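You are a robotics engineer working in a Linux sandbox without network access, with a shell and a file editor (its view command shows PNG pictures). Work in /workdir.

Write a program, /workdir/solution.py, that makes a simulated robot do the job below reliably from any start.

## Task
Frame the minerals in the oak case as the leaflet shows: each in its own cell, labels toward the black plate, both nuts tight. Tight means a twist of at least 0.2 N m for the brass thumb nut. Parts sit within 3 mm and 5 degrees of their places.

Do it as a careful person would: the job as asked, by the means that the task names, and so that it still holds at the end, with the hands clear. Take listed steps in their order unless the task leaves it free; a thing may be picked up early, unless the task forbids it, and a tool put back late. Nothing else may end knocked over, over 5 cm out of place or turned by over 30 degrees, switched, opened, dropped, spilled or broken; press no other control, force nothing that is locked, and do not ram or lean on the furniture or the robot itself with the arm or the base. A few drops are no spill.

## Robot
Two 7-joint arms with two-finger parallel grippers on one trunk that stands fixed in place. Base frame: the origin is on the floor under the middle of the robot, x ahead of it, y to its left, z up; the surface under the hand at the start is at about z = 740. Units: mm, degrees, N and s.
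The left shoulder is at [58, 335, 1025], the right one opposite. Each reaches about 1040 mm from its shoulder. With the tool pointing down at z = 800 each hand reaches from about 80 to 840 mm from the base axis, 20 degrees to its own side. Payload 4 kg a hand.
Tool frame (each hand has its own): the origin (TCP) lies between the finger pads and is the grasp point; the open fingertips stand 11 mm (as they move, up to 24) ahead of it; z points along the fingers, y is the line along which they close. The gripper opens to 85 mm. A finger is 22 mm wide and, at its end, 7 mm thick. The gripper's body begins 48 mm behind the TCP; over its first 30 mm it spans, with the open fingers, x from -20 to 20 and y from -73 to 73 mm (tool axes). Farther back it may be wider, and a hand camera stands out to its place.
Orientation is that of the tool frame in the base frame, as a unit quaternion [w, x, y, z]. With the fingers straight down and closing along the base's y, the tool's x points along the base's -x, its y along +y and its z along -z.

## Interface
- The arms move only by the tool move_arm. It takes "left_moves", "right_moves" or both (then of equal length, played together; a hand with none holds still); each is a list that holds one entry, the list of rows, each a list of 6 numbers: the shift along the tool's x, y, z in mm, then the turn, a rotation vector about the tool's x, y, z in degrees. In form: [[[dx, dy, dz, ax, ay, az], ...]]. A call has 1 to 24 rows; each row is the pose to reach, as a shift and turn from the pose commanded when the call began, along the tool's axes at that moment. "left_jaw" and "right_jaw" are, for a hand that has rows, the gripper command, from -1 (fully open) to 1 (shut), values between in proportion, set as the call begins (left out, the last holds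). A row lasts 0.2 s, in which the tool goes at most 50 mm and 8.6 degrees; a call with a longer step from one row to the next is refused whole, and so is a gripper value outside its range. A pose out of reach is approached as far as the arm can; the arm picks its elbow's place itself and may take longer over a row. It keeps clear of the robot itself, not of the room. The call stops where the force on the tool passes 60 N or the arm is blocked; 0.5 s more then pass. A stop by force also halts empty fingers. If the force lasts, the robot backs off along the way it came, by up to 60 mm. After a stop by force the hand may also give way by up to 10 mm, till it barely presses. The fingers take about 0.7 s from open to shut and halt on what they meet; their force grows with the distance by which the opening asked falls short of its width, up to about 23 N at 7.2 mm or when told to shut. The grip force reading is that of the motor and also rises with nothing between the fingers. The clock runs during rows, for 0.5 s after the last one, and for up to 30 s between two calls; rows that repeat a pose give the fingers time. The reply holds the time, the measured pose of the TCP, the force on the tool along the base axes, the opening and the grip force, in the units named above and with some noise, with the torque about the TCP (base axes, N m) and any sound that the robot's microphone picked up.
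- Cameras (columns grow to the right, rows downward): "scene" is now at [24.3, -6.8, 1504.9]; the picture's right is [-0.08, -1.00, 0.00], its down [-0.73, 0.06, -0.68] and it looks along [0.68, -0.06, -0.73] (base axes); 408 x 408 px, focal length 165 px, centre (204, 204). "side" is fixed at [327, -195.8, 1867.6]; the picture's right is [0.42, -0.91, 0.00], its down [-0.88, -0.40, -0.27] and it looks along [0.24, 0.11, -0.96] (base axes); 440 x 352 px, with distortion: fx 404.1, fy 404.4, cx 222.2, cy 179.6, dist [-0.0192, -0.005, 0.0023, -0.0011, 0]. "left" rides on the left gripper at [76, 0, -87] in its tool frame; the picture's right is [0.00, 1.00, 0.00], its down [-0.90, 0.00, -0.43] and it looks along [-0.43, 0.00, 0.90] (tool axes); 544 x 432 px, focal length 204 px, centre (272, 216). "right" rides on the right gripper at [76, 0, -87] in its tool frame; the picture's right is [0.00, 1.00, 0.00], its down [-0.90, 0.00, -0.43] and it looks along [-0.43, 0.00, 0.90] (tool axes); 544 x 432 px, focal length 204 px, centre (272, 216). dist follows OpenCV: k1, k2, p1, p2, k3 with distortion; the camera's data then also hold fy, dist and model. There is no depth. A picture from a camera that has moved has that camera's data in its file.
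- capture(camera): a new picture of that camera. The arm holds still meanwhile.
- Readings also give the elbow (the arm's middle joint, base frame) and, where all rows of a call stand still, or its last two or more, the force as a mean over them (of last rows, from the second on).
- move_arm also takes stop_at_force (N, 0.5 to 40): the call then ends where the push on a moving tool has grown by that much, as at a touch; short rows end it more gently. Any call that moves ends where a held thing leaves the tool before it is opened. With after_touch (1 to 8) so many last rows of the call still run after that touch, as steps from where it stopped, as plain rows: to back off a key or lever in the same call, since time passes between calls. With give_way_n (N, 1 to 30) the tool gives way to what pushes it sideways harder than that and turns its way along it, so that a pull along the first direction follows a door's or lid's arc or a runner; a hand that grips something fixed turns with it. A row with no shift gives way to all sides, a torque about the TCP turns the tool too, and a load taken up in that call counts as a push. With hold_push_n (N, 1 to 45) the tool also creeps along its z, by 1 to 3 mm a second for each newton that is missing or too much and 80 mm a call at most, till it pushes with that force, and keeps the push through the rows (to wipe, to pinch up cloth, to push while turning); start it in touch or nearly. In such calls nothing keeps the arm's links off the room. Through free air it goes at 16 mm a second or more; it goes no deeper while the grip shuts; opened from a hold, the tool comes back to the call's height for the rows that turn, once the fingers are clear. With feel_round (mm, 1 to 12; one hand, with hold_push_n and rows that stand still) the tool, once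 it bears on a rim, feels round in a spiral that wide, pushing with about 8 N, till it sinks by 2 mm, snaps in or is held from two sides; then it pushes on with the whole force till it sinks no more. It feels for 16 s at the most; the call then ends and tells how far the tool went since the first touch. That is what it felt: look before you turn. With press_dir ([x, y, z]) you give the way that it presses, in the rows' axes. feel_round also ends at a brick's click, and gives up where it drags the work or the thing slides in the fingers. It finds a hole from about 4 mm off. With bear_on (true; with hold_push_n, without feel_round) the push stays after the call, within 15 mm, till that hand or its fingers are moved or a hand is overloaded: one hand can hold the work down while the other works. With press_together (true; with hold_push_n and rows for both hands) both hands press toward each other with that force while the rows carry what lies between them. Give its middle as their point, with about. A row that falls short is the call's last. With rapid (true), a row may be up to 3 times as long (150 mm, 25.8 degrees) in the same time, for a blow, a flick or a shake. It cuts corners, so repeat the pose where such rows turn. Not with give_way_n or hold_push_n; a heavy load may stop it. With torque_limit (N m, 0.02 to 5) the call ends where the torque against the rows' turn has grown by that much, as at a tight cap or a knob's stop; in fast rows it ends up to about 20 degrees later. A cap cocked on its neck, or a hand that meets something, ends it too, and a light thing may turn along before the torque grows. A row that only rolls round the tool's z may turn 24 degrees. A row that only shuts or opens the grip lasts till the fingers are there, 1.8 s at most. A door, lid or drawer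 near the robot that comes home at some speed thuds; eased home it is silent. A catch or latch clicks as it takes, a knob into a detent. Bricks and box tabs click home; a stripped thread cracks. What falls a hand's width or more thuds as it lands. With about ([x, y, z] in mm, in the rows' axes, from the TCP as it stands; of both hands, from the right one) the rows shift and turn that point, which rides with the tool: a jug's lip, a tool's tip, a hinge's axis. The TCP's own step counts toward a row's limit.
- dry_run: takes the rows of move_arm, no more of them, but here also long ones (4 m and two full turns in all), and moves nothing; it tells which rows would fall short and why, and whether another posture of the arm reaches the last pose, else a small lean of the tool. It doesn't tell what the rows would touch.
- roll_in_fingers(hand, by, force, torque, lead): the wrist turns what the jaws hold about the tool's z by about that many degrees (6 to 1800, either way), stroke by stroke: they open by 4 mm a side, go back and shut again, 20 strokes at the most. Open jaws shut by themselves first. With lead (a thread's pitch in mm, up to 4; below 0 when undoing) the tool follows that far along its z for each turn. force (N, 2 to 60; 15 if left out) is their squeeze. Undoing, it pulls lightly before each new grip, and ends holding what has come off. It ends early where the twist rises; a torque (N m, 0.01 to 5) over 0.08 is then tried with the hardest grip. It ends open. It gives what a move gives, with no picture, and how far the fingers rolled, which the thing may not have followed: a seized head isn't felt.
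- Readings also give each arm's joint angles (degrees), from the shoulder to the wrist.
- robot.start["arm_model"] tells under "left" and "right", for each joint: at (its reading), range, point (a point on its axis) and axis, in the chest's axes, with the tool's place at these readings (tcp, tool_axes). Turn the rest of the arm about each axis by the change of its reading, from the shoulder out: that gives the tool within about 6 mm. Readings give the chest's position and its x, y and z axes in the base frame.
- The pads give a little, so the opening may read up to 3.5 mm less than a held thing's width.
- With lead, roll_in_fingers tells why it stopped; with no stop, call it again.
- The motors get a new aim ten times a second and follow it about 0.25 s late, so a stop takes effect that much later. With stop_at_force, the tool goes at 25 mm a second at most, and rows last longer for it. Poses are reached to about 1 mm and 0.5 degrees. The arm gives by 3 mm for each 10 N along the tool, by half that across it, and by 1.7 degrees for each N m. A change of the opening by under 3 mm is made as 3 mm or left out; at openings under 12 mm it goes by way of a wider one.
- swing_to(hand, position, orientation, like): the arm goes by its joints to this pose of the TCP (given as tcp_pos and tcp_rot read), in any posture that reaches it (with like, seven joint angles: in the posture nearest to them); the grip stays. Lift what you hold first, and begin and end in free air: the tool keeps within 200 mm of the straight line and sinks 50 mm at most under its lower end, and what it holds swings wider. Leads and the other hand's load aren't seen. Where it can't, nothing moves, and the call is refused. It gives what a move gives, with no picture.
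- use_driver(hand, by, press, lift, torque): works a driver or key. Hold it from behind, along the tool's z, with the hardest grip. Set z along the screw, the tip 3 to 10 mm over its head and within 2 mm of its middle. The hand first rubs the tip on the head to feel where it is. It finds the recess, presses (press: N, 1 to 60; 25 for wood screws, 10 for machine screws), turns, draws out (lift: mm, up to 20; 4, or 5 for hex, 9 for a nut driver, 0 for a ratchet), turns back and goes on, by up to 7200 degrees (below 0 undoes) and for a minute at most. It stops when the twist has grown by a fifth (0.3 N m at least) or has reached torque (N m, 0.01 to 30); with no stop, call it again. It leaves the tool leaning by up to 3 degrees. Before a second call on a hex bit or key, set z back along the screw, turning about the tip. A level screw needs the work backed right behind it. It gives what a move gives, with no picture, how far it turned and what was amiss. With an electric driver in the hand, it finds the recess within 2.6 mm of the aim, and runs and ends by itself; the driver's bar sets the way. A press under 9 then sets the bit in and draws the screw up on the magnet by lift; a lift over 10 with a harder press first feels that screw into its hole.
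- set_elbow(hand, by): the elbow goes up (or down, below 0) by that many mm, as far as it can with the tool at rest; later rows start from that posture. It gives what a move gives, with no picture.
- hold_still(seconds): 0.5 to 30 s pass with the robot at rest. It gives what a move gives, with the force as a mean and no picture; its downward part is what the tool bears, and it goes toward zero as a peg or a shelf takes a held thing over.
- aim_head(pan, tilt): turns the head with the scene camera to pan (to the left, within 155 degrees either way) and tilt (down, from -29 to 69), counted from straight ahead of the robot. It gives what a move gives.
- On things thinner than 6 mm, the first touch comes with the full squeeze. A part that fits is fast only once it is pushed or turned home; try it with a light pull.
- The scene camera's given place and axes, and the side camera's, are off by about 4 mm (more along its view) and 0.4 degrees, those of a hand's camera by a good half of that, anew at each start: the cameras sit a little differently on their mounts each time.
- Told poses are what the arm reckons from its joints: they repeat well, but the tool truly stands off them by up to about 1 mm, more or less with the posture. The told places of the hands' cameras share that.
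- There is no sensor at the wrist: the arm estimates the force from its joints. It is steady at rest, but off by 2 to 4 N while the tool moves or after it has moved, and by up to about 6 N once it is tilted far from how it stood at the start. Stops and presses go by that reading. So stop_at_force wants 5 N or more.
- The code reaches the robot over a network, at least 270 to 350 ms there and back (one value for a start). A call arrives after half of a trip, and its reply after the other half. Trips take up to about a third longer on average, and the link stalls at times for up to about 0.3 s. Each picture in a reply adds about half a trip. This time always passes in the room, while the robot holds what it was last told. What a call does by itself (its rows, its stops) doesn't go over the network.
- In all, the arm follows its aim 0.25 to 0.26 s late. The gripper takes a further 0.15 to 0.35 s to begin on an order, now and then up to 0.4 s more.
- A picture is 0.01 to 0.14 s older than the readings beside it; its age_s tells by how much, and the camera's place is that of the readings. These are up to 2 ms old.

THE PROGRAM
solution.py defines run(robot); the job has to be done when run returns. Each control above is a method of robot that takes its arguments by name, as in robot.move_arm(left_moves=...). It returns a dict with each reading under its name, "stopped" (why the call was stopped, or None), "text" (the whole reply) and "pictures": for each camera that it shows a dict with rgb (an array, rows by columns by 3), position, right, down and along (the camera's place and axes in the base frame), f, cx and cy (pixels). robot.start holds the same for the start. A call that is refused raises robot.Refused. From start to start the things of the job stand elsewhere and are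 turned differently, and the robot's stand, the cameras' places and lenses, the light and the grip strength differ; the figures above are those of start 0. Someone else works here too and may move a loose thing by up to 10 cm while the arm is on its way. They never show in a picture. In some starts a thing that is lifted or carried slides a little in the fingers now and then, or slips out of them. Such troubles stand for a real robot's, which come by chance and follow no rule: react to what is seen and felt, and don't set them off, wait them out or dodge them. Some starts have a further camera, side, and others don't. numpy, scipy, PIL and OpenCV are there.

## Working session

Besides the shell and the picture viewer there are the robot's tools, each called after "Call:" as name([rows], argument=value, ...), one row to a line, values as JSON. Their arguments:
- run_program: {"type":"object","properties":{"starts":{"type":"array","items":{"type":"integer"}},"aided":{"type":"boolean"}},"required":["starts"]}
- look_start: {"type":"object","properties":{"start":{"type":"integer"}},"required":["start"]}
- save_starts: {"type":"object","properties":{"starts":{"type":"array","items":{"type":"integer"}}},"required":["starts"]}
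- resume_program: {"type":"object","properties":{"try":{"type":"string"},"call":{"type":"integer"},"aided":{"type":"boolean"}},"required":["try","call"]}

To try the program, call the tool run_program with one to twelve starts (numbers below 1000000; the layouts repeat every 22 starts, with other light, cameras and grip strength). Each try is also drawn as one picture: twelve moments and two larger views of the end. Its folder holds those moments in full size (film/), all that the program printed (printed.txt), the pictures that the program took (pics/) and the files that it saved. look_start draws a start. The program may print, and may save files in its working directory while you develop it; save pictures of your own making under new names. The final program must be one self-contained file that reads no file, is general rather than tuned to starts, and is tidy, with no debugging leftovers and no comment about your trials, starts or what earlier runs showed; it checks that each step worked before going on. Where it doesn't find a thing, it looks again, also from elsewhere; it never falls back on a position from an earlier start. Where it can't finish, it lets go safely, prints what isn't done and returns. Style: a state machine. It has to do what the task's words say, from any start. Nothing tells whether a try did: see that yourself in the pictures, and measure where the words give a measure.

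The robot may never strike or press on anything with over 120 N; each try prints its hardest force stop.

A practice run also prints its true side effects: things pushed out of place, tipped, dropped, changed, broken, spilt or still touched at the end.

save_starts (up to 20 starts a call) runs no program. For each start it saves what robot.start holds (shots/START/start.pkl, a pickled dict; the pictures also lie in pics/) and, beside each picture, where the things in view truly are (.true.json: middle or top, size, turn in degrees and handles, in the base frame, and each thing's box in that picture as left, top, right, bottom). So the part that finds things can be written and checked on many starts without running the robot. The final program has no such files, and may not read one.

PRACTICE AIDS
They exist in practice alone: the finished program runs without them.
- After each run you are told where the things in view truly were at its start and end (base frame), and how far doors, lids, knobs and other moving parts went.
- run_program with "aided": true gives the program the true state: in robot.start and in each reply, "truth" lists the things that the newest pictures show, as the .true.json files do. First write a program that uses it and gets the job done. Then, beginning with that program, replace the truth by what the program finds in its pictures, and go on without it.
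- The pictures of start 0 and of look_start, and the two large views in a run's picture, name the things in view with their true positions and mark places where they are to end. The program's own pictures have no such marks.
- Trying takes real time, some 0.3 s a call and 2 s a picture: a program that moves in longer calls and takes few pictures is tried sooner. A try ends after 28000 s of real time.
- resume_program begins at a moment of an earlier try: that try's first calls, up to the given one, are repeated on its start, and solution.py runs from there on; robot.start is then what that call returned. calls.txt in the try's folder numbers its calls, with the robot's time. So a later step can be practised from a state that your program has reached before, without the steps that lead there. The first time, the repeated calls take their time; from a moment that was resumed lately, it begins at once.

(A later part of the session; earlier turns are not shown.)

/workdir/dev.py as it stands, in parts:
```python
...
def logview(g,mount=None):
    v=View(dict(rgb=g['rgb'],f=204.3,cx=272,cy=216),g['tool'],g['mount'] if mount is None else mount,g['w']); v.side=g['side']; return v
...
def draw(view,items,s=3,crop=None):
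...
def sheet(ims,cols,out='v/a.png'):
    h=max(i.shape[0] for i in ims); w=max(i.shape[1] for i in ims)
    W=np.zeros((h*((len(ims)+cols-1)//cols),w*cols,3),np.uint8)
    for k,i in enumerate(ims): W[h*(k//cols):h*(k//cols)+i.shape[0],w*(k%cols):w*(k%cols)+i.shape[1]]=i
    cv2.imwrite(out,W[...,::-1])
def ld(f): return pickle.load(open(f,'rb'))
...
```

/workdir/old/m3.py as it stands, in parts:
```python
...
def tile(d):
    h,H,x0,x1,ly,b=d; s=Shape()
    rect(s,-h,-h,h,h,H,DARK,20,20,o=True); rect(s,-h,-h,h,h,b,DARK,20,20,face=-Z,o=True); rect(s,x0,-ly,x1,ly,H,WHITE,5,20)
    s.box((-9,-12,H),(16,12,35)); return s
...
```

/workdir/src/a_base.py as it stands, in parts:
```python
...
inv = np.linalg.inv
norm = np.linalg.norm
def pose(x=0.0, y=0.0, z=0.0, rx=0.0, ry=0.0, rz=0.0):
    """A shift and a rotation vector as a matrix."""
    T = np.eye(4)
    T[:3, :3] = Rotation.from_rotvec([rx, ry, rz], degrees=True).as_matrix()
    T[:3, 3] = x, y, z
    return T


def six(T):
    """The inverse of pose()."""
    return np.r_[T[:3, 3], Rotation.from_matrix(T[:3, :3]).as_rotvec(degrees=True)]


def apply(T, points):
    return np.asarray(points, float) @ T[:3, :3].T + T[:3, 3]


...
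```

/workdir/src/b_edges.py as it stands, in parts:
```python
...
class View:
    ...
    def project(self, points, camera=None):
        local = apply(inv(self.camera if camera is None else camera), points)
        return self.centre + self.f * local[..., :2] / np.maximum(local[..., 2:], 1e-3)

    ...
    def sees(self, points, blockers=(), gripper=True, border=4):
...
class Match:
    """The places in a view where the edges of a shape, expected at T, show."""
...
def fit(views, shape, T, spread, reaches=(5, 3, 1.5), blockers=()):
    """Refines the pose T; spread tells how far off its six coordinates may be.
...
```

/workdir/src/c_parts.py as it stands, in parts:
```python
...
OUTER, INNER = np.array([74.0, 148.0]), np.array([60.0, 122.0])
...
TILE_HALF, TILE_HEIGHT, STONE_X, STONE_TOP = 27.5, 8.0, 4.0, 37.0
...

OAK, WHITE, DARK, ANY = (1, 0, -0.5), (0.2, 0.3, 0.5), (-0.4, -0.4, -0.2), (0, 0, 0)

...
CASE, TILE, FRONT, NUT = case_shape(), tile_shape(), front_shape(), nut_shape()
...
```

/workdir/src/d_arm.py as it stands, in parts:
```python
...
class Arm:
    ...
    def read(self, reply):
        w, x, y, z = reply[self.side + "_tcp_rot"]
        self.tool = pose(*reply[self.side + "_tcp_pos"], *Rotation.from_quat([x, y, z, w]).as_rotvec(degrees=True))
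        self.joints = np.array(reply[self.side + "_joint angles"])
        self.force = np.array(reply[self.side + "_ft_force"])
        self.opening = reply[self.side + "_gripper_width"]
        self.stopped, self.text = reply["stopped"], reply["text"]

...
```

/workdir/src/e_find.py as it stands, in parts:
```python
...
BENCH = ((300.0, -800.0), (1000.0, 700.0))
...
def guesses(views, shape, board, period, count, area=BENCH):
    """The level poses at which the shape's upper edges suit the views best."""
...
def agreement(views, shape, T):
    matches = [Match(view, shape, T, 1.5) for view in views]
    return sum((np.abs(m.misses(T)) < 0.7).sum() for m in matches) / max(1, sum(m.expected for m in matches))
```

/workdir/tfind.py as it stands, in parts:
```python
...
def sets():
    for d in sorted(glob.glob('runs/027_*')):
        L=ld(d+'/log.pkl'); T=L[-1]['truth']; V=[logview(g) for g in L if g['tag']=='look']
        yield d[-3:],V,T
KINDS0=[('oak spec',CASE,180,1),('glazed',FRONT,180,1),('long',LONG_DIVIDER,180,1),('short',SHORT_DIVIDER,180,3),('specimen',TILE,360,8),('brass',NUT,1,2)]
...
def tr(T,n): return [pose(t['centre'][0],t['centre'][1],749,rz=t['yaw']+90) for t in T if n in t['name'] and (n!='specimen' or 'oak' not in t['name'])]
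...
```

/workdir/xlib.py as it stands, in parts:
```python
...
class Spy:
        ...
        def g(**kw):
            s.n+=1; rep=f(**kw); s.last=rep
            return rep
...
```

```bash
cd /workdir; for r in 025 026; do echo "== $r"; cut -c1-250 runs/${r}_start2/printed.txt | head -60; done; for r in 015 016 017; do echo "== $r"; awk '/^def run/,0' runs/${r}_start2/solution.py | cut -c1-260; cut -c1-220 runs/${r}_start2/printed.txt | head -30; done
```

```text
== 025
fit1 [ 639.47 -107.03  749.      0.      0.      9.  ] 0.7083333333333334
fit2 [ 639.3  -107.17  749.      0.      0.      9.  ] 0.9305555555555556
#48 shut r 113.7 [ 639.5 -107.   778.2] [0.11 0.11 8.83] F [-2.5 -1.9  0.6] Tq [0.34, -0.54, 0.13] w 26.0 22.1 [ 21  57  -1  64   0  58 -12]  
#49 lift r 117.0 [ 639.5 -106.9  878.2] [0.11 0.11 8.83] F [-3.1  1.   1.5] Tq [-0.06, -0.45, -0.13] w 26.0 21.8 [ 21  51  -1  59   0  71 -12]  
held [-0.25  0.12  0.   -0.   -0.    0.  ] 0.46153846153846156
[640.33 111.05 748.75   0.     0.     9.02] 0.9024390243902439
  settled 2 0.24
hover(2, 0) 126.4 [2.24 0.   3.62 0.24 0.1  0.04] [-1.8 -1.1  2.7] [0.28, -0.31, -0.01] 26.0 
   touch 128.6 [ 2.03 -0.06  0.22  0.24  0.1   0.04] [-2.8 -0.8  3.1] [0.27, -0.42, 0.0] 26.0 stopped in row 7 (right hand): the force on the tool changed by as much as was asked; the commanded pose now lies on the row's line, as far along as the too
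  settled 1 0.03
hover(1.5, 0) 132.4 [ 1.49  0.02  4.52  0.23 -0.02  0.04] [-2.9  0.9  1.9] [0.13, -0.53, 0.02] 26.0 
   touch 134.7 [ 1.85 -0.03  0.02  0.22 -0.13  0.04] [-2.5  2.3  2.6] [-0.12, -0.38, 0.04] 26.0 stopped in row 7 (right hand): the force on the tool changed by as much as was asked; the commanded pose now lies on the row's line, as far along as the t
  settled 4 0.16
hover(1, 0) 145.7 [ 0.86  0.07  3.92  0.11 -0.12  0.16] [0.3 0.3 2.3] [0.1, -0.1, 0.0] 26.0 
   touch 147.8 [ 1.3   0.31  0.02  0.11 -0.12  0.16] [-0.3 -1.2  2.6] [0.3, -0.23, 0.0] 26.0 stopped in row 6 (right hand): the force on the tool changed by as much as was asked; the commanded pose now lies on the row's line, as far along as the tool
  settled 1 0.18
hover(0, 1.5) 151.4 [-0.02  1.32  3.82  0.11 -0.01  0.16] [-0.2  1.   0.4] [-0.06, -0.25, -0.19] 26.0 
   touch 153.6 [ 0.51  1.44 -0.08  0.11 -0.01  0.16] [0.4 1.1 2. ] [-0.08, -0.13, -0.16] 26.0 stopped in row 7 (right hand): the force on the tool changed by as much as was asked; the commanded pose now lies on the row's line, as far along as the too
  settled 2 0.17
hover(0, 1) 159.8 [ 0.16  0.97  3.62 -0.36 -0.2  -0.19] [-0.8 -1.3  2.7] [0.27, -0.21, 0.07] 26.0 
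   touch 162.1 [ 0.26  0.64 -0.48 -0.35 -0.09 -0.07] [-1.7 -1.4  2.4] [0.13, -0.26, 0.1] 26.0 stopped in row 7 (right hand): the force on the tool changed by as much as was asked; the commanded pose now lies on the row's line, as far along as the too
  settled 4 0.55
hover(-1.5, 0) 173.2 [-1.44  0.54  3.92  0.1  -0.24  0.16] [-2.5 -0.3  0.9] [0.26, -0.48, 0.1] 26.0 
   touch 176.1 [-1.75 -0.12 -4.88  0.1  -0.24  0.16] [-1.2  0.4  2.1] [0.2, -0.2, 0.1] 26.0 stopped in row 8 (right hand): the force on the tool changed by as much as was asked; the commanded pose now lies on the row's line, as far along as the tool 
  settled 1 0.12
hover(-1, 0) 180.3 [-1.1   0.07  3.72 -0.13 -0.22  0.04] [-3.3  1.   1.5] [0.05, -0.57, -0.04] 26.0 
   touch 183.1 [-1.7  -0.55 -4.78 -0.13 -0.22  0.04] [-3.   1.7  4.4] [-0.15, -0.44, -0.08] 26.0 stopped in row 9 (right hand): the force on the tool changed by as much as was asked; the commanded pose now lies on the row's line, as far along as the 
  settled 3 0.25
hover(0, -1.5) 192.0 [-0.15 -1.7   3.72  0.12  0.11  0.04] [-2.6 -0.1  1.7] [0.27, -0.47, -0.03] 26.0 
   touch 194.0 [ 0.19 -1.45  0.22  0.12  0.11  0.04] [-2.7 -0.3  4.1] [0.35, -0.49, -0.01] 26.0 stopped in row 6 (right hand): the force on the tool changed by as much as was asked; the commanded pose now lies on the row's line, as far along as the t
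  settled 4 0.54
hover(0, -1) 204.9 [-0.25 -0.52  4.32 -0.01 -0.11  0.16] [-1.5  0.3  3.3] [0.04, -0.21, 0.07] 26.0 
   touch 207.9 [-0.72 -0.34 -4.78 -0.01 -0.11  0.16] [-0.7 -0.5  3.8] [0.26, -0.3, 0.05] 26.0 stopped in row 9 (right hand): the force on the tool changed by as much as was asked; the commanded pose now lies on the row's line, as far along as the too
  settled 3 0.22
hover(0, 0) 216.8 [-0.14  0.17  4.22 -0.01 -0.11 -0.07] [-1.5 -0.6  1. ] [0.14, -0.33, -0.1] 26.0 
   touch 219.5 [ 0.05 -0.57 -4.58 -0.01 -0.11 -0.07] [-2.6 -0.8  5.9] [0.03, -0.2, -0.04] 26.0 
roll 282.7 [   0.22   -0.83   -6.98   -0.58    0.51 -149.86] [-1.4 -0.5  1.9] [0.12, -0.21, -0.02] 39.2 
['head pan, tilt: [9.5, 38.3]', 'fingers rolled: 870.0', 'strokes: 6']
roll 343.1 [   0.64   -0.56   -8.58   -0.06    1.25 -150.33] [-0.1  0.4  1.7] [0.14, -0.08, -0.05] 38.9 
['head pan, tilt: [9.5, 38.3]', 'fingers rolled: 720.0', 'strokes: 5']
roll 406.7 [   0.72   -0.17   -9.08    0.37    0.75 -150.73] [-1.3  0.4 -0.3] [-0.01, -0.22, -0.12] 38.9 
['head pan, tilt: [9.5, 38.3]', 'fingers rolled: 720.0', 'strokes: 5']
roll 465.0 [ -0.13  -0.7   -8.98   1.04  -0.08 -33.84] [-1.7 -0.7  1.3] [0.26, -0.3, 0.0] 39.2 the twist at the wrist rose to the torque asked for
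['fingers rolled: 383.0', 'strokes: 5', 'stopped: the twist at the wrist rose to the torque asked for']
kept s2t 106
shut 467.7 [ -0.13  -0.7   -9.08   1.04  -0.08 -33.84] [-1.7 -0.5  1.4] [0.22, -0.31, 0.0] 26.0 
turn+ 469.4 [ -0.07  -0.72  -9.08   1.03  -0.2  -34.56] [-2.  -0.6  1. ] [0.22, -0.34, 0.16] 26.0 
turn+ 471.0 [ -0.08  -0.77  -9.08   0.92  -0.19 -35.84] [-2.1 -0.6  1. ] [0.25, -0.35, 0.1] 26.0 
turn+ 472.6 [ -0.07  -0.77  -9.08   0.92  -0.19 -36.56] [-1.  -0.7  1.1] [0.23, -0.2, 0.12] 26.0 
turn+ 474.3 [ -0.05  -0.67  -9.08   0.92  -0.19 -37.73] [-0.8 -0.6  1.8] [0.26, -0.15, 0.13] 26.0 
turn+ 475.9 [ -0.04  -0.67  -9.08   0.92  -0.19 -38.56] [-0.7 -1.1  2.4] [0.33, -0.12, 0.12] 26.0 
turn+ 477.5 [ -0.13  -0.66  -9.08   0.92  -0.19 -39.51] [-1.5 -0.9  3.4] [0.35, -0.29, 0.08] 26.0 
turn+ 479.1 [ -0.1   -0.73  -9.08   0.8   -0.3  -40.7 ] [-1.8 -0.7  3.1] [0.28, -0.32, 0.07] 26.0 
turn+ 480.8 [ -0.09  -0.73  -9.08   0.8   -0.3  -41.54] [-1.4 -0.8  3.1] [0.28, -0.38, 0.08] 25.5 
regrip 485.5 [ -0.11  -0.7   -9.08   1.04  -0.2  -41.79] [-1.6 -1.5  2.8] [0.41, -0.36, 0.0] 25.5 
turn- 487.1 [ -0.11  -0.7   -9.08   1.04  -0.2  -41.18] [-1.3 -1.   2.8] [0.33, -0.36, -0.24] 26.0 
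turn- 488.7 [ -0.12  -0.7   -9.08   1.04  -0.2  -40.34] [-1.5 -0.5  3.2] [0.31, -0.36, -0.23] 26.0 
turn- 490.3 [ -0.24  -0.61  -9.08   0.94   0.04 -39.04] [-2.4 -0.2  3.5] [0.21, -0.44, -0.19] 26.0 
turn- 492.0 [ -0.17  -0.72  -9.08   0.94   0.04 -38.34] [-2.3 -0.1  3.6] [0.18, -0.49, -0.18] 26.0 
turn- 493.6 [ -0.28  -0.67  -9.08   0.82   0.05 -37.04] [-3.4  0.6  3.4] [0.1, -0.56, -0.12] 26.0 
== 026
#49 lift r 117.0 [ 639.3 -107.   877.9] [0.11 0.11 8.83] F [-2.6  1.   1.4] Tq [-0.06, -0.37, -0.14] w 26.0 21.8 [ 21  50  -1  59   0  71 -12]  
held [ 0.52  0.08 -0.   -0.   -0.    0.  ] 0.5576923076923077
[639.98 110.87 748.54   0.     0.     9.03] 0.9038461538461539
  settled 4 0.59
   touch 133.2 [-0.93  0.13  1.03  0.34 -0.03  0.03] -0.02 26.0 stopped in row 6 (right hand): the force on the tool changed by as much as was asked; the  []
  settled 2 0.3
   touch 141.3 [-1.43  0.42  1.03  0.33 -0.14  0.14] 0.02 26.0 stopped in row 6 (right hand): the force on the tool changed by as much as was asked; the  []
  settled 4 0.22
   touch 154.9 [-0.19 -0.49 -3.67 -0.23  0.02  0.03] 0.05 25.5 stopped in row 8 (right hand): the force on the tool changed by as much as was asked; the  []
       [('oak s', [640.0, 110.0, 784.0], -81.0), ('brass', [661.0, -24.0, 822.0], -74.0)]
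{'name': 'brass thumb nut', 'centre': [661.0, -24.0, 822.0], 'size': [26.0, 25.0, 15.0], 'yaw': -74.0, 'tilt': 0, 'foot_top_z': [815.0, 830.0]}
roll 214.4 [  -0.57   -0.87   -5.47    0.35    0.44 -150.49] -0.03 39.5  ['fingers rolled: 690.0']
       [('oak s', [640.0, 110.0, 784.0], -81.0), ('brass', [661.0, -24.0, 821.0], -40.0)]
roll 281.4 [ -0.09  -0.97  -5.97   0.49   0.31 -38.21] -0.04 39.2  ['fingers rolled: 429.0']
       [('oak s', [640.0, 110.0, 784.0], -81.0), ('brass', [661.0, -24.0, 819.0], -103.0)]
roll 342.5 [  -0.69   -0.84   -6.67    0.05    0.62 -148.68] -0.02 38.1  ['fingers rolled: 650.0']
       [('oak s', [640.0, 110.0, 784.0], -81.0), ('brass', [661.0, -24.0, 818.0], -31.0)]
roll 395.9 [-0.09 -0.83 -7.37  0.35  0.09 11.48] 0.05 38.1 the twist at the wrist rose to the torque asked for ['fingers rolled: 372.0']
       [('oak s', [640.0, 110.0, 784.0], -81.0), ('brass', [661.0, -24.0, 817.0], -52.0)]
roll 0.1 408.8 [-0.07 -0.86 -7.37  0.35  0.09  8.69] 0.03 38.1 the twist at the wrist rose to the torque asked for ['fingers rolled: 2.0']
       [('oak s', [640.0, 110.0, 784.0], -81.0), ('brass', [661.0, -24.0, 817.0], -55.0)]
roll 0.15 421.2 [-0.25 -0.88 -7.47  0.35  0.09  2.45] -0.09 38.4 the twist at the wrist rose to the torque asked for ['fingers rolled: 2.0']
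       [('oak s', [640.0, 110.0, 784.0], -81.0), ('brass', [661.0, -24.0, 817.0], -61.0)]
roll 0.2 434.2 [-0.39 -0.91 -7.47  0.36  0.2  -3.3 ] -0.03 38.4 the twist at the wrist rose to the torque asked for ['fingers rolled: 2.0']
       [('oak s', [640.0, 110.0, 784.0], -81.0), ('brass', [661.0, -24.0, 816.0], -67.0)]
roll 0.25 446.6 [ -0.55  -0.84  -7.47   0.36   0.2  -10.52] -0.15 38.4 the twist at the wrist rose to the torque asked for ['fingers rolled: 1.0']
       [('oak s', [640.0, 110.0, 784.0], -81.0), ('brass', [661.0, -24.0, 816.0], -74.0)]
roll 0.35 470.6 [  0.    -1.14  -7.67   0.13   0.22 -10.29] -0.17 38.4  ['fingers rolled: 180.0']
       [('oak s', [640.0, 110.0, 784.0], -81.0), ('brass', [661.0, -24.0, 816.0], -74.0)]
roll 0.5 492.4 [  0.02  -0.68  -7.67   0.26   0.33 -10.41] 0.03 38.4  ['fingers rolled: 180.0']
       [('oak s', [640.0, 110.0, 784.0], -81.0), ('brass', [661.0, -24.0, 816.0], -74.0)]
roll 0.5 514.1 [ -0.11  -0.89  -7.57   0.6    0.3  -10.29] 0.0 38.4  ['fingers rolled: 180.0']
       [('oak s', [640.0, 110.0, 784.0], -81.0), ('brass', [661.0, -24.0, 816.0], -74.0)]
roll 0.8 534.4 [ -0.43  -1.06  -7.47   0.35   0.09 -10.75] -0.12 38.4  ['fingers rolled: 180.0']
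       [('oak s', [640.0, 110.0, 784.0], -81.0), ('brass', [661.0, -24.0, 816.0], -74.0)]
roll 0.8 554.1 [ -0.19  -1.14  -7.37   0.48   0.19 -10.75] -0.03 38.4  ['fingers rolled: 180.0']
       [('oak s', [640.0, 110.0, 784.0], -81.0), ('brass', [661.0, -24.0, 816.0], -74.0)]
== 015
def run(robot):
    robot,st=restore(robot); L,R,C=st['L'],st['R'],st['C']; L.read(robot.start); R.read(robot.start)
    L.swing(pose(520,120,960,rz=90)@DOWN); say(L)
    T=pose(520,10,885,rz=90)@pose(ry=-55)@DOWN
    print(R.chain.posture(T)); R.swing(T); say(R)
    for w in (4,22,30,60,85):
        L.jaws(w); shot(R,'grip'); LOG[-1]['other']=(L.tool,L.opening)
    R.swing(pose(400,-300,1000)@DOWN)
    L.jaws(85)
    for x,y,z,yaw,p in ((-90,313,70,0,45),(0,313,80,0,45),(-30,225,80,0,45),(-30,400,80,0,45),(23,250,80,90,35),(-65,250,80,90,35),(111,200,80,90,35),(23,340,80,-90,35),(-65,340,80,-90,35),(90,300,80,-90,35),(0,270,60,0,0),(-90,270,60,0,0),(-30,360,60,0,0),(-1
        T=C@pose(x,y,z+20,rz=yaw)@pose(ry=-p)@DOWN
        if L.chain.posture(T) is None: print('no',x,y); continue
        L.swing(up(T,30)); L.move(T,rest=3); shot(L,'stone')
    savelog()
#72  l 156.7 [520.3 119.8 960.4] [-0.25  0.13 89.84] F [ 0.6 -0.5 -0.9] Tq [0.01, -0.02, -0.14] w 14.0 0.0 [  26   30    3   82   -2   68 -113]  
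[ 10.52  44.51   0.   102.16 -76.7   55.85 139.25]
#73  r 164.2 [519.7   9.5 884.7] [ 43.23 -42.84  82.25] F [-1.8 -0.3  0.5] Tq [0.1, -0.25, -0.04] w 85.1 0.0 [  9  45  -2 102 -76  55 139]  
no -90 313
== 016
def run(robot):
    robot,st=restore(robot); L,R,C=st['L'],st['R'],st['Cr']; L.read(robot.start); R.read(robot.start)
    L.swing(pose(520,120,960,rz=90)@DOWN); say(L)
    T=pose(520,10,945,rz=90)@pose(ry=-72)@DOWN
    R.swing(T); say(R)
    for w in (4,22,30,85):
        L.jaws(w); shot(R,'grip'); LOG[-1]['other']=(L.tool,L.opening)
    R.swing(pose(450,-200,1000)@DOWN)
    L.swing(pose(350,380,1030)@DOWN)
    P=st['things']['short divider4']; a=R
    keep('s2a',robot,L=L,R=R,C=st['C'],Cr=C,things=st['things'])
    for roll in range(0,30,2):
        G=hand_div(1,-20,25,-roll)
        if a.chain.slack(P@G)>10: break
    print(roll,a.chain.slack(P@G),a.chain.posture(P@G),a.chain.slack(up(P@G,110)))
    H=hand_div(1,-20,25)
    a.swing(pose(x=-40)@up(P@G,90)); a.jaws(22); say(a,'over')
    shape=SHORT_DIVIDER
    v=shot(a,'div'); P,sh=fit([v],shape,P,(3,3,0,0,0,2)); print('fit1',six(P),sh)
    a.move(P@G@pose(z=-35),rest=2); say(a,'near')
    v=shot(a,'div'); P,sh=fit([v],shape,P,(1,1,0,0,0,.5),(3,1.5)); print('fit2',six(P),sh)
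    a.move(P@G,step=8,rest=1,stop_at_force=10); say(a,'down')
    keep('s2b',robot,L=L,R=R,C=st['C'],Cr=C,things=st['things'],P=P)
    a.jaws(0); say(a,'shut'); shot(a,'shut')
    for i in range(3):
        a.move(up(a.tool,4),step=2,rest=1); say(a,'lift')
    a.move(pose(x=-10)@up(a.tool,20),step=5,rest=2); say(a,'lift')
    v=shot(a,'held'); Q,sh=fit([v],shape,v.tool@inv(H),(1,2,2,3,.3,.5)); held=inv(v.tool)@Q; print('held',six(H@held),sh)
    keep('s2c',robot,L=L,R=R,C=st['C'],Cr=C,things=st['things'],held=held)
    savelog()
#72  l 156.7 [520.3 119.8 960.4] [-0.25  0.13 89.84] F [ 0.6 -0.5 -0.9] Tq [0.01, -0.02, -0.14] w 14.0 0.0 [  26   30    3   82   -2   68 -113]  
#73  r 164.7 [520.    9.6 944.5] [ 56.05 -55.92  76.89] F [-2.1 -2.6  0.6] Tq [0.15, -0.23, -0.22] w 85.1 0.0 [  4  47  -2 103 -85  70 149]  
kept s2a 83
18 15.703616584454608 [ 11.31  78.87   0.    21.86 -26.32  61.32  92.8 ] 3.9091933882999683
#85 over r 201.5 [802.3 -48.9 870.8] [  8.32 -33.17  92.48] F [-1.6 -0.6  1. ] Tq [0.13, -0.23, -0.02] w 22.4 0.1 [ 11  64  -3  40 -24  58  92]  
fit1 [843.18 -18.7  749.     0.     0.     9.03] 1.0
#87 near r 203.8 [833.9 -64.7 811.2] [  8.32 -33.17  92.48] F [-1.3 -0.1  1.6] Tq [0.08, -0.14, 0.02] w 22.4 0.1 [ 10  74  -3  28 -24  60  94]  
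fit2 [842.97 -18.95 749.     0.     0.     9.01] 0.9807692307692307
#89 down r 206.8 [843.1 -49.6 781.5] [  8.32 -33.17  92.48] F [-0.3 -2.1  1.5] Tq [0.31, -0.28, 0.06] w 22.4 0.1 [ 11  79  -3  21 -23  62  92]  
kept s2b 89
#90 shut r 209.0 [841.6 -50.3 781.6] [  8.34 -32.71  93.45] F [-1.2 -1.9  2.1] Tq [0.06, 0.02, 0.63] w 7.6 22.1 [ 11  80  -3  20 -23  63  92]  
#92 lift r 211.1 [840.9 -50.3 781.8] [  8.47 -32.46  93.48] F [-1.5 -1.9 -2.3] Tq [0.1, 0.06, 0.66] w 7.3 21.6 [ 11  80  -3  19 -23  63  92]  
#93 lift r 212.8 [840.7 -50.4 782.2] [  8.73 -32.58  93.45] F [ 3.3 -1.3 -3.9] Tq [0.18, 0.02, 0.65] w 7.3 21.5 [ 11  80  -3  19 -23  64  92]  
#94 lift r 214.4 [840.7 -50.6 782.5] [  8.73 -32.31  93.4 ] F [ 3.3 -1.6 -4.2] Tq [0.17, -0.02, 0.63] w 7.3 21.6 [ 11  80  -3  19 -23  64  92]  
#95 lift r 216.6 [835.3 -55.5 797.8] [  7.93 -32.52  92.74] F [10.6 -3.2 -8.1] Tq [0.08, -0.4, 0.12] w 4.8 19.0 [ 11  75  -3  27 -23  60  92]  
held [-1.87 -0.59 -0.17  0.75 -0.07  1.2 ] 0.3448275862068966
kept s2c 96
== 017
def run(robot):
    robot,st=restore(robot); L,R,C=st['L'],st['R'],st['Cr']; L.read(robot.start); R.read(robot.start)
    for a,y in ((L,100),(R,-150)):
        T=C@pose(-90,y,70)@DOWN
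        a.swing(up(T,50)); a.jaws(0); a.move(up(T,-35)); a.move(up(T,-55),step=1.5,stop_at_force=6); say(a,'touch'); a.read(robot.hold_still(seconds=1)); say(a)
        a.move(up(T,60))
        if a is L: L.swing(pose(350,380,1030)@DOWN)
    a=R; P=st['things']['glazed oak front13']; print(six(P))
    a.jaws(30)
    pitch=20
    H=pose(67,0,5+11*np.sin(np.radians(pitch)),rz=-90)@pose(ry=-pitch)@DOWN@pose(z=-fingertip(14))
    print(a.chain.slack(P@H),six(P@H@DOWN))
    a.swing(up(P@H,130)); say(a,'over')
    v=shot(a,'front'); P,sh=fit([v],FRONT,P,(3,3,0,0,0,2)); print('fit1',six(P),sh)
    a.move(up(P@H,30),rest=2); say(a,'near')
    v=shot(a,'front'); P,sh=fit([v],FRONT,P,(1,1,1,0,0,.5),(3,1.5)); print('fit2',six(P),sh)
    a.move(up(P@H,8),step=8); a.move(up(P@H,-6),step=1.5,stop_at_force=6); say(a,'glass'); print('  touch',six(inv(P)@a.tool@inv(H)))
    a.move(up(a.tool,2)); a.jaws(0); say(a,'shut'); H=inv(P)@a.tool; held=inv(H)
    keep('s2f',robot,L=L,R=R,C=C,things=st['things'],held=held)
    for h in (8,20,50):
        a.move(up(a.tool,h),step=4,rest=2); say(a,'lift')
        v=shot(a,'held'); Q,sh=fit([v],FRONT,v.tool@held,(2,2,2,2,4,1),(10,5,3,1.5)); held=inv(v.tool)@Q; print('held',six(H@held),sh)
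    keep('s2g',robot,L=L,R=R,C=C,things=st['things'],held=held)
    savelog()
#75 touch l 159.1 [536.3 195.7 772.9] [0.11 0.11 8.95] F [-0.7  0.6  0.2] Tq [-0.14, -0.01, -0.08] w 0.0 17.5 [ 16  45   1  96  -1  40 -24] stopped in row 11 (left hand): the force on the tool changed by as much as was a
#76  l 160.9 [536.4 195.7 772.9] [0.11 0.11 8.95] F [-0.5  0.5 -0.4] Tq [-0.15, -0.02, -0.09] w 0.0 17.8 [ 16  45   1  96  -1  40 -24]  
#82 touch r 176.1 [575.  -51.5 772.7] [-0.    0.11  8.72] F [-0.3  0.9  2.3] Tq [0.14, -0.1, 0.02] w 0.0 17.7 [ 28  54   0  74   0  52 -20] stopped in row 12 (right hand): the force on the tool changed by as much as was 
#83  r 178.1 [575.  -51.5 772.7] [-0.    0.11  8.72] F [-0.5  0.7  2.3] Tq [0.14, -0.12, 0.01] w 0.0 17.6 [ 28  54   0  74   0  52 -20]  
[ 754. -220.  749.    0.    0.   99.]
143.66044230305022 [ 735.25 -155.13  780.77    1.57  -19.96    8.91]
#86 over r 184.3 [ 735.5 -155.9  910.9] [  1.61 -19.83   8.88] F [-1.4 -0.5  1.4] Tq [0.16, -0.3, -0.02] w 30.0 0.1 [16 46  1 66  2 48 -7]  
fit1 [ 753.3  -220.32  749.      0.      0.     99.03] 0.9733606557377049
#88 near r 186.9 [ 734.4 -155.5  810.5] [  1.5  -20.05   8.99] F [ 0.3 -0.5  2.1] Tq [0.17, 0.08, 0.1] w 30.0 0.1 [16 52  1 73  2 35 -8]  
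fit2 [ 753.41 -220.79  748.45    0.      0.     98.9 ] 0.8446601941747572
#91 glass r 191.6 [ 735.2 -155.5  777.4] [  1.27 -19.7    8.52] F [-4.3 -1.   7.9] Tq [0.13, -0.21, 0.0] w 30.0 0.6 [16 56  2 73  2 32 -9]  
  touch [ 0.15  0.05 -2.62  0.28  0.21 -0.33]
#93 shut r 194.9 [ 735.3 -156.2  778.3] [  1.5  -19.72   8.53] F [-0.3 -1.3  6.4] Tq [0.19, -0.2, 0.08] w 14.0 21.5 [16 55  1 73  2 32 -8]  
kept s2f 93
#94 lift r 196.6 [ 734.5 -155.5  783.8] [  1.85 -19.61   8.53] F [-2.4 -0.5 -0.8] Tq [0.4, -0.4, -0.03] w 14.0 21.7 [16 55  1 73  2 33 -8]  
held [-0.48  0.2  -0.47 -0.17 -0.67 -0.08] 0.8458781362007168
#96 lift r 199.3 [ 734.9 -155.3  803.7] [  1.85 -19.61   8.53] F [-1.4 -0.4 -1.4] Tq [0.29, -0.21, -0.06] w 14.0 21.3 [16 53  1 72  2 35 -8]  
held [-0.67  0.27 -0.59 -0.24 -0.81  0.01] 0.8392857142857143
#98 lift r 203.6 [ 734.6 -155.7  854.4] [  1.85 -19.61   8.53] F [-1.8  0.2 -2.9] Tq [0.2, -0.44, -0.15] w 14.0 21.7 [16 49  1 70  2 41 -8]  
held [-0.92  0.39 -0.63 -0.32 -1.05  0.13] 0.85
kept s2g 99
```

```bash
cd /workdir; for r in 018 019 020; do echo "== $r"; awk '/^def run/,0' runs/${r}_start2/solution.py | cut -c1-260; cut -c1-200 runs/${r}_start2/printed.txt | head -30; done; cat runs/026_start2/calls.txt | tail -5 | cut -c1-200
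```

```text
== 018
def run(robot):
    robot,st=restore(robot); L,R,C,held=st['L'],st['R'],st['C'],st['held']; L.read(robot.start); R.read(robot.start)
    a=R; goal=pose(z=RIM,rz=180); shape=FRONT
    def meas(tag):
        nonlocal C,held
        v=shot(a,tag)
        Q,s1=fit([v],shape,v.tool@held,(1,1,1,1,2,.5),(5,3,1.5)); h=inv(v.tool)@Q; d=six(inv(held)@h); held=h
        C,s2=fit([v],CASE,C,(1,1,.4,0,0,.3),(3,1.5),[(Q,shape.boxes)])
        print('  ',tag,six(inv(C@goal)@Q),'slid',d,'C',six(C)[[0,1,5]],round(s1,2),round(s2,2),a.force,bool(a.stopped))
    a.move(up(a.tool,25))
    T=C@up(goal,55)@inv(held); print(a.chain.posture(T)); a.swing(T); say(a); meas('high')
    a.move(C@up(goal,30)@inv(held),step=10,rest=3); meas('hover')
    a.move(C@up(goal,34)@inv(held)); a.move(C@up(goal,29)@inv(held),rest=3); meas('hover')
    keep('s2h',robot,L=L,R=R,C=C,things=st['things'],held=held)
    a.move(up(a.tool,-10),step=2,stop_at_force=5); meas('down')
    if not a.stopped:
        a.move(up(a.tool,-23),step=2,stop_at_force=6); say(a); meas('down')
    a.jaws(26); a.move(up(a.tool,90),step=10,rest=3); v=shot(a,'after')
    Q,s1=fit([v],shape,C@goal,(1,1,2,1,1,.5),(5,3,1.5)); print(six(inv(C@goal)@Q),s1)
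    keep('s2i',robot,L=L,R=R,C=C,things=st['things'])
    savelog()
[ 31.29  50.52   0.    62.24 -20.26  60.16  76.6 ]
#101  r 210.7 [574.4  92.4 879.4] [ 16.07 -15.15  97.83] F [-1.4 -0.4 -1.4] Tq [0.2, -0.24, -0.03] w 14.0 21.3 [ 30  51  -2  62 -18  60  75]  
   high [ 0.59  0.78 54.48  0.22 -0.11  0.  ] slid [ 0.6  -0.28 -0.51  0.19 -0.09 -0.09] C [640.67 111.22   8.89] 0.96 0.88 [-1.4 -0.4 -1.4] False
   hover [-0.82 -0.68 29.9  -0.2   0.2  -0.05] slid [ 0.09 -0.07 -0.05  0.02  0.09 -0.03] C [639.48 110.99   8.95] 0.99 0.64 [-1.3  0.4 -1. ] False
   hover [ 0.85 -0.11 28.81 -0.1   0.21 -0.06] slid [ 0.05 -0.06 -0.04  0.03  0.05 -0.03] C [639.91 111.1    8.92] 0.98 0.56 [-2.4 -0.9 -2.2] False
kept s2h 107
   down [ 0.8  -2.32 20.84  2.05  0.42 -0.17] slid [ 0.02 -1.77  0.72  1.99  0.02 -0.13] C [640.03 110.97   8.93] 0.84 0.43 [-0.8  0.6  0.7] False
#110  r 221.6 [573.4  93.3 837.5] [ 15.94 -15.68  97.73] F [-0.4 -0.7  1.2] Tq [0.01, -0.1, 0.03] w 14.0 21.5 [ 30  53  -4  65 -18  54  77] stopped in row 7 (right hand): the force on the tool changed
   down [ 1.01 -4.71 12.75  2.4   2.99 -0.23] slid [-0.49 -1.99 -2.39  0.45  2.58 -0.01] C [640.98 110.49   9.04] 0.47 0.43 [-0.4 -0.7  1.2] True
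[ 1.67 -0.96  1.9   0.94  0.01 -0.29] 0.5974304068522484
kept s2i 114
== 019
def run(robot):
    robot,st=restore(robot); L,R,C,held=st['L'],st['R'],st['C'],st['held']; L.read(robot.start); R.read(robot.start)
    a=R; goal=pose(z=RIM,rz=180); shape=FRONT
    def meas(tag):
        nonlocal held
        v=shot(a,tag)
        Q,s1=fit([v],shape,v.tool@held,(1,1,1,2,2,.5),(8,5,3,1.5)); h=inv(v.tool)@Q; d=six(inv(held)@h); held=h
        holes=apply(inv(C)@Q,[(0,-136,0),(0,136,0)])-[(0,136,71),(0,-136,71)]
        print('  ',tag,'holes',holes.ravel(),'slid',d[3:5],round(s1,2),a.force,bool(a.stopped))
        return v,Q
    a.move(up(a.tool,25))
    a.swing(C@pose(x=60)@up(goal,60)@inv(held)); 
    V=[];
    for dx,h in ((80,40),(40,45),(0,70),(-50,40)):
        a.move(C@pose(x=dx)@up(goal,h)@inv(held),rest=4,step=15); v,Q=meas('aside')
        D,s=fit([v],CASE,C,(1,1,1,0,0,.3),(3,1.5),[(Q,shape.boxes)]); print(six(D),s); V.append((v,Q))
    C,s=fit([v for v,Q in V[:2]],CASE,C,(1,1,1,0,0,.3),(3,1.5)); print('joint',six(C),s)
    for dx,dy in ((0,0),(.6,0),(-.6,0),(0,.7),(0,-.7),(1.1,0),(-1.1,0)):
        print(dx,dy)
        for k in range(2):
            T=C@pose(dx,dy)@up(goal,28)@inv(held); a.move(up(T,4)); a.move(T,rest=3)
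        meas('hover')
        a.move(up(a.tool,-7),step=7,stop_at_force=5,rest=1); meas('down')
        a.move(up(a.tool,12),step=4)
    savelog()
   aside holes [79.99  0.38 14.82 79.17  0.38 14.41] slid [0.23 0.06] 0.96 [-4.   1.2 -0.5] False
[640.56 111.04 748.86   0.     0.     9.07] 0.9118457300275482
   aside holes [39.63  0.2  18.76 40.44  0.21 20.12] slid [ 0.02 -0.  ] 1.0 [-0.5  1.  -0.6] False
[640.61 110.99 748.9    0.     0.     9.02] 0.8683473389355743
   aside holes [-0.34 -0.24 45.38  0.42 -0.24 44.11] slid [-0.04 -0.07] 0.95 [-0.9 -0.2 -2.1] False
[640.72 111.19 748.6    0.     0.     8.96] 0.9488188976377953
   aside holes [-49.13  -0.43  14.9  -50.01  -0.42  15.5 ] slid [-0.11 -0.28] 0.86 [-0.5 -0.8 -0.7] False
[640.49 111.08 749.16   0.     0.     9.02] 0.7541899441340782
joint [640.59 111.01 748.91   0.     0.     9.05] 0.8588548601864181
0 0
   hover holes [-0.23  0.13  2.07 -1.04  0.14  2.17] slid [0.12 0.16] 0.98 [-0.6  0.2  1.3] False
   down holes [-0.24 -0.01 -5.52 -0.69 -0.01 -5.08] slid [ 0.04 -0.  ] 1.0 [-0.9 -0.2  1.1] False
0.6 0
   hover holes [0.61 0.5  2.47 2.48 0.5  3.03] slid [-0.06 -0.32] 0.96 [-2.   0.  -0.8] False
   down holes [ 0.73  0.48 -6.67  2.66  0.56 -0.19] slid [0.94 0.35] 1.0 [-1.8  0.1  0.4] False
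-0.6 0
   hover holes [-0.56 -0.08  2.06 -1.   -0.08  1.84] slid [ 0.1  -0.09] 0.97 [-1.5  0.9  0.3] False
   down holes [-0.47  0.05 -4.71 -0.92  0.05 -4.56] slid [ 0.09 -0.01] 1.0 [-1.1  0.   2.2] False
0 0.7
   hover holes [ 0.1   0.98  4.17 -0.19  0.99  2.7 ] slid [-0.02 -0.11] 0.98 [-2.8 -1.3 -0.5] False
   down holes [-0.06  0.85 -2.76 -0.34  0.85 -4.  ] slid [ 0.03 -0.03] 1.0 [-1.5 -2.4  0.3] False
0 -0.7
   hover holes [-0.04 -0.13  3.27  0.09 -0.13  3.29] slid [ 0.   -0.02] 0.97 [-1.7 -0.2  1.1] False
   down holes [-0.68 -0.24 -3.84 -0.52 -0.24 -3.74] slid [ 0.   -0.02] 1.0 [-1.3 -0.7  2.4] False
1.1 0
   hover holes [0.88 0.27 3.34 0.93 0.27 3.7 ] slid [ 0.   -0.02] 0.98 [-2.3  1.5 -0.7] False
   down holes [ 0.17 -0.65 -4.54  0.45 -0.65 -3.57] slid [ 0.09 -0.01] 1.0 [-1.9 -0.8 -1.4] False
-1.1 0
   hover holes [-1.73 -0.81  3.15 -1.77 -0.81  1.47] slid [ 0.02 -0.3 ] 1.0 [-1.3 -0.6 -0.2] False
   down holes [-0.6  -0.56 -4.22 -0.65 -0.56 -4.62] slid [0.31 0.28] 1.0 [0.8 1.2 0.2] False
== 020
def run(robot):
    robot,st=restore(robot); L,R,C=st['L'],st['R'],st['C']; L.read(robot.start); R.read(robot.start)
    T=C@pose(z=150,rz=-90)@pose(ry=-15)@DOWN; a=L
    a.swing(T)
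    rng=np.random.default_rng(0)
    dn=np.r_[T[:3,:3].T@[0,0,-1],0,0,0]; e=np.eye(6)
    pts=apply(inv(T),apply(C,[(0,125,130),(0,-125,130)]))
    def err(t): return np.abs(apply(inv(C),apply(a.tool,pts))-apply(inv(C),apply(t,pts)))[:,0].max()
    for name,gain,d in (('z',.6,-4*dn),('yaw',.6,-4*dn+1.5*e[5]),('all',.6,-4*dn+2*e[1]+1.5*e[5]+1*e[3]),('all1',1,-4*dn+2*e[1]+1.5*e[5]+1*e[3])):
        E=[];F=[]
        for i in range(6):
            t=T@pose(*rng.normal(0,.7,3),*rng.normal(0,.3,3)); r=[]
            for k in range(5):
                w=six(inv(a.tool)@t)*(1 if k==0 else gain)
                a.play([w+d,w+d,w-4*dn,w-4*dn,w,w,w,w]); r.append(err(t))
            E.append(r)
        print(name); print(np.array(E))
z
[[0.71 0.37 0.36 0.83 0.98]
 [0.48 0.68 0.97 0.7  0.5 ]
 [0.75 0.92 1.5  0.69 0.52]
 [0.89 0.61 0.56 0.75 0.8 ]
 [1.02 0.59 0.67 0.47 0.56]
 [1.04 1.08 0.74 0.51 0.4 ]]
yaw
[[0.87 0.1  0.69 0.85 0.32]
 [0.48 0.21 0.13 0.33 0.27]
 [0.56 0.69 0.96 0.7  0.77]
 [0.74 0.76 0.17 0.87 0.75]
 [0.99 0.35 0.74 0.15 0.65]
 [0.77 0.54 0.58 0.67 0.15]]
all
[[0.57 0.67 0.86 0.35 1.  ]
 [0.74 0.48 0.52 0.58 0.26]
 [1.2  0.28 0.61 0.59 0.95]
 [0.81 0.46 0.51 0.7  0.7 ]
 [1.35 0.51 0.13 0.18 0.3 ]
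 [1.21 0.78 0.74 0.34 1.12]]
all1
[[1.27 1.18 0.72 0.08 0.43]
 [0.76 0.77 0.44 0.38 0.8 ]
 [0.36 0.91 0.23 0.19 0.03]
 [0.94 0.88 0.6  0.29 1.07]
 [1.24 1.12 0.56 0.85 0.98]
 [1.13 0.87 0.99 0.77 1.27]]
92 534.4 s roll_in_fingers
93 534.7 s capture
94 554.1 s roll_in_fingers
95 554.5 s capture
96 555.9 s move_arm
```

```bash
cd /workdir; ls -lt *.py | head; cat t.py | cut -c1-240
```

```text
-rw-r--r-- 1 agent agent   732 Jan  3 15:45 t.py
-rw-r--r-- 1 agent agent  1311 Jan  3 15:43 tfind.py
-rw-r--r-- 1 agent agent 25473 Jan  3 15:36 solution.py
-rw-r--r-- 1 agent agent  1068 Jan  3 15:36 x5.py
-rw-r--r-- 1 agent agent  2470 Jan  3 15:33 tplan.py
-rw-r--r-- 1 agent agent  1998 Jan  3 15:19 x4.py
-rw-r--r-- 1 agent agent  1055 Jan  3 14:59 x3.py
-rw-r--r-- 1 agent agent  3679 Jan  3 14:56 xlib.py
-rw-r--r-- 1 agent agent  1049 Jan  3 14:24 x2.py
-rw-r--r-- 1 agent agent  1387 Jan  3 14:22 x1.py
import sys; sys.argv=sys.argv[:1]
exec(open('tfind.py').read().split("if __name__")[0])
ims=[]
for s in ('110','128','112'):
    L=ld(f'runs/027_start{s}/log.pkl'); C=tr(L[-1]['truth'],'oak spec')[0]
    V=[logview(g) for g in L if g['tag'] in('cal','look')]
    g=np.stack(np.meshgrid([-74.],np.arange(150,-150,-.5),np.arange(50,-4,-.5),indexing='ij'),-1)[0].transpose(1,0,2)
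    ang=[]
    for v in V:
        e=apply(inv(C),v.camera[:3,3])-(-74,0,23); ang.append(-e[0]/norm(e)*v.sees(apply(C,[(-74.5,0,23)]))[0])
    print(np.round(ang,2))
    for i in np.argsort(ang)[::-1][:3]:
        v=V[i]; ims.append(cv2.remap(v.rgb,v.project(apply(C,g)).astype(np.float32),None,cv2.INTER_CUBIC).clip(0,255).astype(np.uint8))
sheet(ims,3)
```

```bash
cd /workdir; python - <<'EOF'
s=open('src/e_find.py').read()
s+='''def covers(T, shape, other):
    """Whether the other pose lies within the ground plan of a shape at T."""
    point, boxes = apply(inv(T), other[:3, 3])[:2], np.asarray(shape.boxes)[..., :2]
    return ((point > boxes.min((0, 1)) - 8) & (point < boxes.max((0, 1)) + 8)).all()


def search(views, shape, height, period, count, taken=(), area=BENCH):
    """Up to count poses of a level shape at this height, away from the things that are taken for something else."""
    ranked = []
    for score, T in guesses(views, shape, height, period, count + 16, area):
        T, share = fit(views, shape, T, (3, 3, 0, 0, 0, 3 * (period > 1)), (3, 1.5))
        if share > 0.6 and not (shape.beyond and agreement(views, shape.beyond, T) > 0.3):
            ranked.append((share + score / 2, T))
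    found = []
    for _, T in sorted(ranked, key=lambda entry: -entry[0]):
        if not any(covers(*thing, T) for thing in [*taken, *((U, shape) for U in found)]):
            found.append(T)
    return found[:count]


def samples(view, T, points, blockers=()):
    """The colours at those points of the frame T that the view shows."""
    points = apply(T, points)
    pixels = np.rint(view.project(points[view.sees(points, blockers)])).astype(int)
    return view.rgb[pixels[:, 1], pixels[:, 0]]


def plate_faces_away(views, case):
    """Whether the wall on the case's -x side is bare where the black plate should be."""
    ratios = []
    for view in views:
        sight = apply(inv(case), view.camera[:3, 3]) + OUTER[0] * X
        middle, sides = (samples(view, case, [(-OUTER[0], y, z) for y in ys for z in (16, 22, 28)])
                         for ys in (range(-35, 36, 5), [*range(-120, -55, 5), *range(60, 121, 5)]))
        if -sight[0] > 0.12 * norm(sight) and min(len(middle), len(sides)) > 20:
            ratios.append(np.median(middle.sum(1)) / np.median(sides.sum(1)))
    return bool(ratios) and min(ratios) > 0.92


def stone_colour(views, tile):
    """A stone's brightness, redness and blueness against the grey of its tile."""
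    stone = [(STONE_X + x, y, z) for x in (-6, 0, 6) for y in (-6, 0, 6) for z in (12, 18, 24)]
    slab = [(x, y, TILE_HEIGHT) for x in range(-7, 24, 6) for y in range(-22, 23, 11) if x == 23 or abs(y) == 22]
    ratios = []
    for view in views:
        colours, greys = samples(view, tile, stone), samples(view, tile, slab, [(tile, TILE.boxes[:1])])
        if len(colours) > 20 and len(greys) > 4:
            usable = colours[colours.max(1) < 250]
            ratios.append(np.log((np.median(usable if len(usable) > 4 else colours, 0) + 8) / (np.median(greys, 0) + 8)))
    red, green, blue = np.median(ratios, 0) if ratios else np.full(3, 9.0)
    return np.array([(red + green + blue) / 3, red - green, blue - green])


def name_stones(views, tiles, names):
    """Tells which of the tiles bears which of the named stones."""
    colours = np.array([stone_colour(views, tile) for tile in tiles]).reshape(-1, 1, 3)
    unlike = norm((colours - [STONES[name] for name in names]) * (0.4, 1, 1), axis=2)
    return {names[j]: tiles[i] for i, j in zip(*linear_sum_assignment(unlike ** 2)) if unlike[i, j] < 0.6}


'''
open('src/e_find.py','w').write(s)
s=open('src/c_parts.py').read()
s=s.replace('''OAK, WHITE, DARK, ANY =''','''# In the leaflet's order, with each stone's brightness, redness and blueness (logarithms of ratios).
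STONES = {"amethyst": (0.25, 0.38, 0.53), "pyrite": (0.0, 0.18, -0.72),
          "malachite": (-0.33, -0.68, -0.34), "rose quartz": (0.55, 0.27, 0.02),
          "jasper": (-0.12, 0.79, -0.15), "lapis": (-0.08, -0.28, 0.55),
          "calcite": (0.63, 0.03, -0.06), "obsidian": (-0.54, 0.04, -0.01)}
CELLS = [(x, y) for x in (31.0, -31.0) for y in (93.0, 31.0, -31.0, -93.0)]

OAK, WHITE, DARK, ANY =''')
open('src/c_parts.py','w').write(s)
EOF
cat > t.py <<'EOF'
import sys; sys.argv=sys.argv[:1]
exec(open('tfind.py').read().split("if __name__")[0])
for s,V,T in sets():
    L=ld(f'runs/027_start{s}/log.pkl'); A=[logview(g) for g in L if g['tag'] in('cal','look')]
    t0=time.time(); taken=[]; out=[]
    for n,shape,per,cnt in KINDS0:
        F=search(V,shape,749,per,cnt,taken); taken+=[(P,shape) for P in F]
        out.append(sum(any(norm(Q[:2,3]-U[:2,3])<3 for U in tr(T,n)) for Q in F))
        if shape is CASE: C=F[0]
        if shape is TILE: tiles=F
    C=C if C[0,0]>0 else C@pose(rz=180)
    N=name_stones(V,tiles,list(STONES))
    ok=[norm(N[n][:2,3]-tr(T,n)[0][:2,3])<3 for n in N]
    col=np.array([stone_colour(V,N[n]) for n in STONES]); D=norm((col[:,None]-list(STONES.values()))*(.4,1,1),axis=2)
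    print(s,out,sum(ok),np.diag(D),(D+9*np.eye(8)).min(1),round(time.time()-t0))
    r=[]
    for view in A:
        sight = apply(inv(C), view.camera[:3, 3]) + OUTER[0] * X
        middle, sides = (samples(view, C, [(-OUTER[0], y, z) for y in ys for z in (16, 22, 28)]) for ys in (range(-35, 36, 5), [*range(-120, -55, 5), *range(60, 121, 5)]))
        if -sight[0] > 0.12 * norm(sight) and min(len(middle), len(sides)) > 20: r.append(np.median(middle.sum(1)) / np.median(sides.sum(1)))
    print('   plate',np.round(r,2),plate_faces_away(A,C))
EOF
python t.py
```

```text
110 [1, 1, 1, 3, 8, 2] 8 [0.06 0.06 0.09 0.05 0.11 0.1  0.05 0.03] [0.54 0.78 0.87 0.26 0.71 0.71 0.24 0.46] 20
   plate [0.73 0.78] False
112 [1, 1, 1, 3, 8, 2] 8 [0.06 0.16 0.17 0.03 0.13 0.04 0.02 0.04] [0.56 0.88 0.9  0.27 0.73 0.69 0.25 0.51] 20
   plate [0.71 0.59 0.7  0.62] False
118 [1, 1, 1, 3, 8, 2] 8 [0.04 0.07 0.09 0.04 0.11 0.05 0.04 0.03] [0.55 0.66 0.83 0.27 0.71 0.69 0.25 0.5 ] 19
   plate [0.74 0.73 0.78 0.71] False
119 [1, 1, 1, 3, 8, 2] 8 [0.05 0.1  0.1  0.06 0.12 0.07 0.03 0.02] [0.59 0.81 0.9  0.3  0.71 0.68 0.26 0.49] 19
   plate [0.77 0.7 ] False
120 [1, 1, 1, 3, 7, 2] 7 [0.04 0.18 0.08 0.11 0.08 0.08 0.03 0.01] [0.54 0.86 0.81 0.22 0.68 0.73 0.25 0.47] 19
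   plate [0.59 0.65] False
123 [1, 1, 1, 3, 8, 2] 8 [0.05 0.11 0.1  0.04 0.14 0.05 0.03 0.05] [0.56 0.78 0.89 0.25 0.75 0.7  0.25 0.51] 19
   plate [0.77 0.75] False
128 [1, 1, 1, 3, 8, 2] 8 [0.06 0.11 0.14 0.02 0.16 0.07 0.03 0.05] [0.57 0.81 0.93 0.25 0.74 0.72 0.26 0.51] 19
   plate [] False
131 [1, 1, 1, 3, 8, 2] 8 [0.06 0.05 0.07 0.03 0.1  0.08 0.06 0.02] [0.58 0.76 0.83 0.28 0.7  0.72 0.23 0.47] 19
   plate [0.68 0.72] False
```

```bash
cd /workdir; cat > t.py <<'EOF'
import sys; sys.argv=sys.argv[:1]
exec(open('tfind.py').read().split("if __name__")[0])
for s,V,T in sets():
    if s!='120': continue
    F=search(V,TILE,749,360,8)
    N=name_stones(V,F,list(STONES))
    for n in N: print(n,six(inv(tr(T,n)[0])@N[n]),fit(V,TILE,N[n],(3,3,0,0,0,3),(3,1.5))[1])
    ims=[draw(v,[(Match(v,TILE,P,1.5),P) for P in F],2) for v in V[4:8]]
    sheet(ims,2)
EOF
python t.py
```

```text
lapis [0.15 0.01 0.   0.   0.   0.35] 0.9277620396600567
malachite [-0.18 -0.48  0.    0.    0.    0.34] 0.9139167862266858
jasper [-0.31 -0.09  0.    0.    0.    0.42] 0.8960674157303371
pyrite [-0.43 -0.44  0.    0.    0.    0.72] 0.8849056603773585
amethyst [ 0.5  -0.27  0.    0.    0.    0.32] 0.859504132231405
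obsidian [-0.46  0.33  0.    0.    0.    0.55] 0.8541353383458646
calcite [0.47 0.2  0.   0.   0.   0.55] 0.7777777777777778
rose quartz [ 0.38 -8.62  0.    0.    0.    0.23] 0.6970954356846473
```

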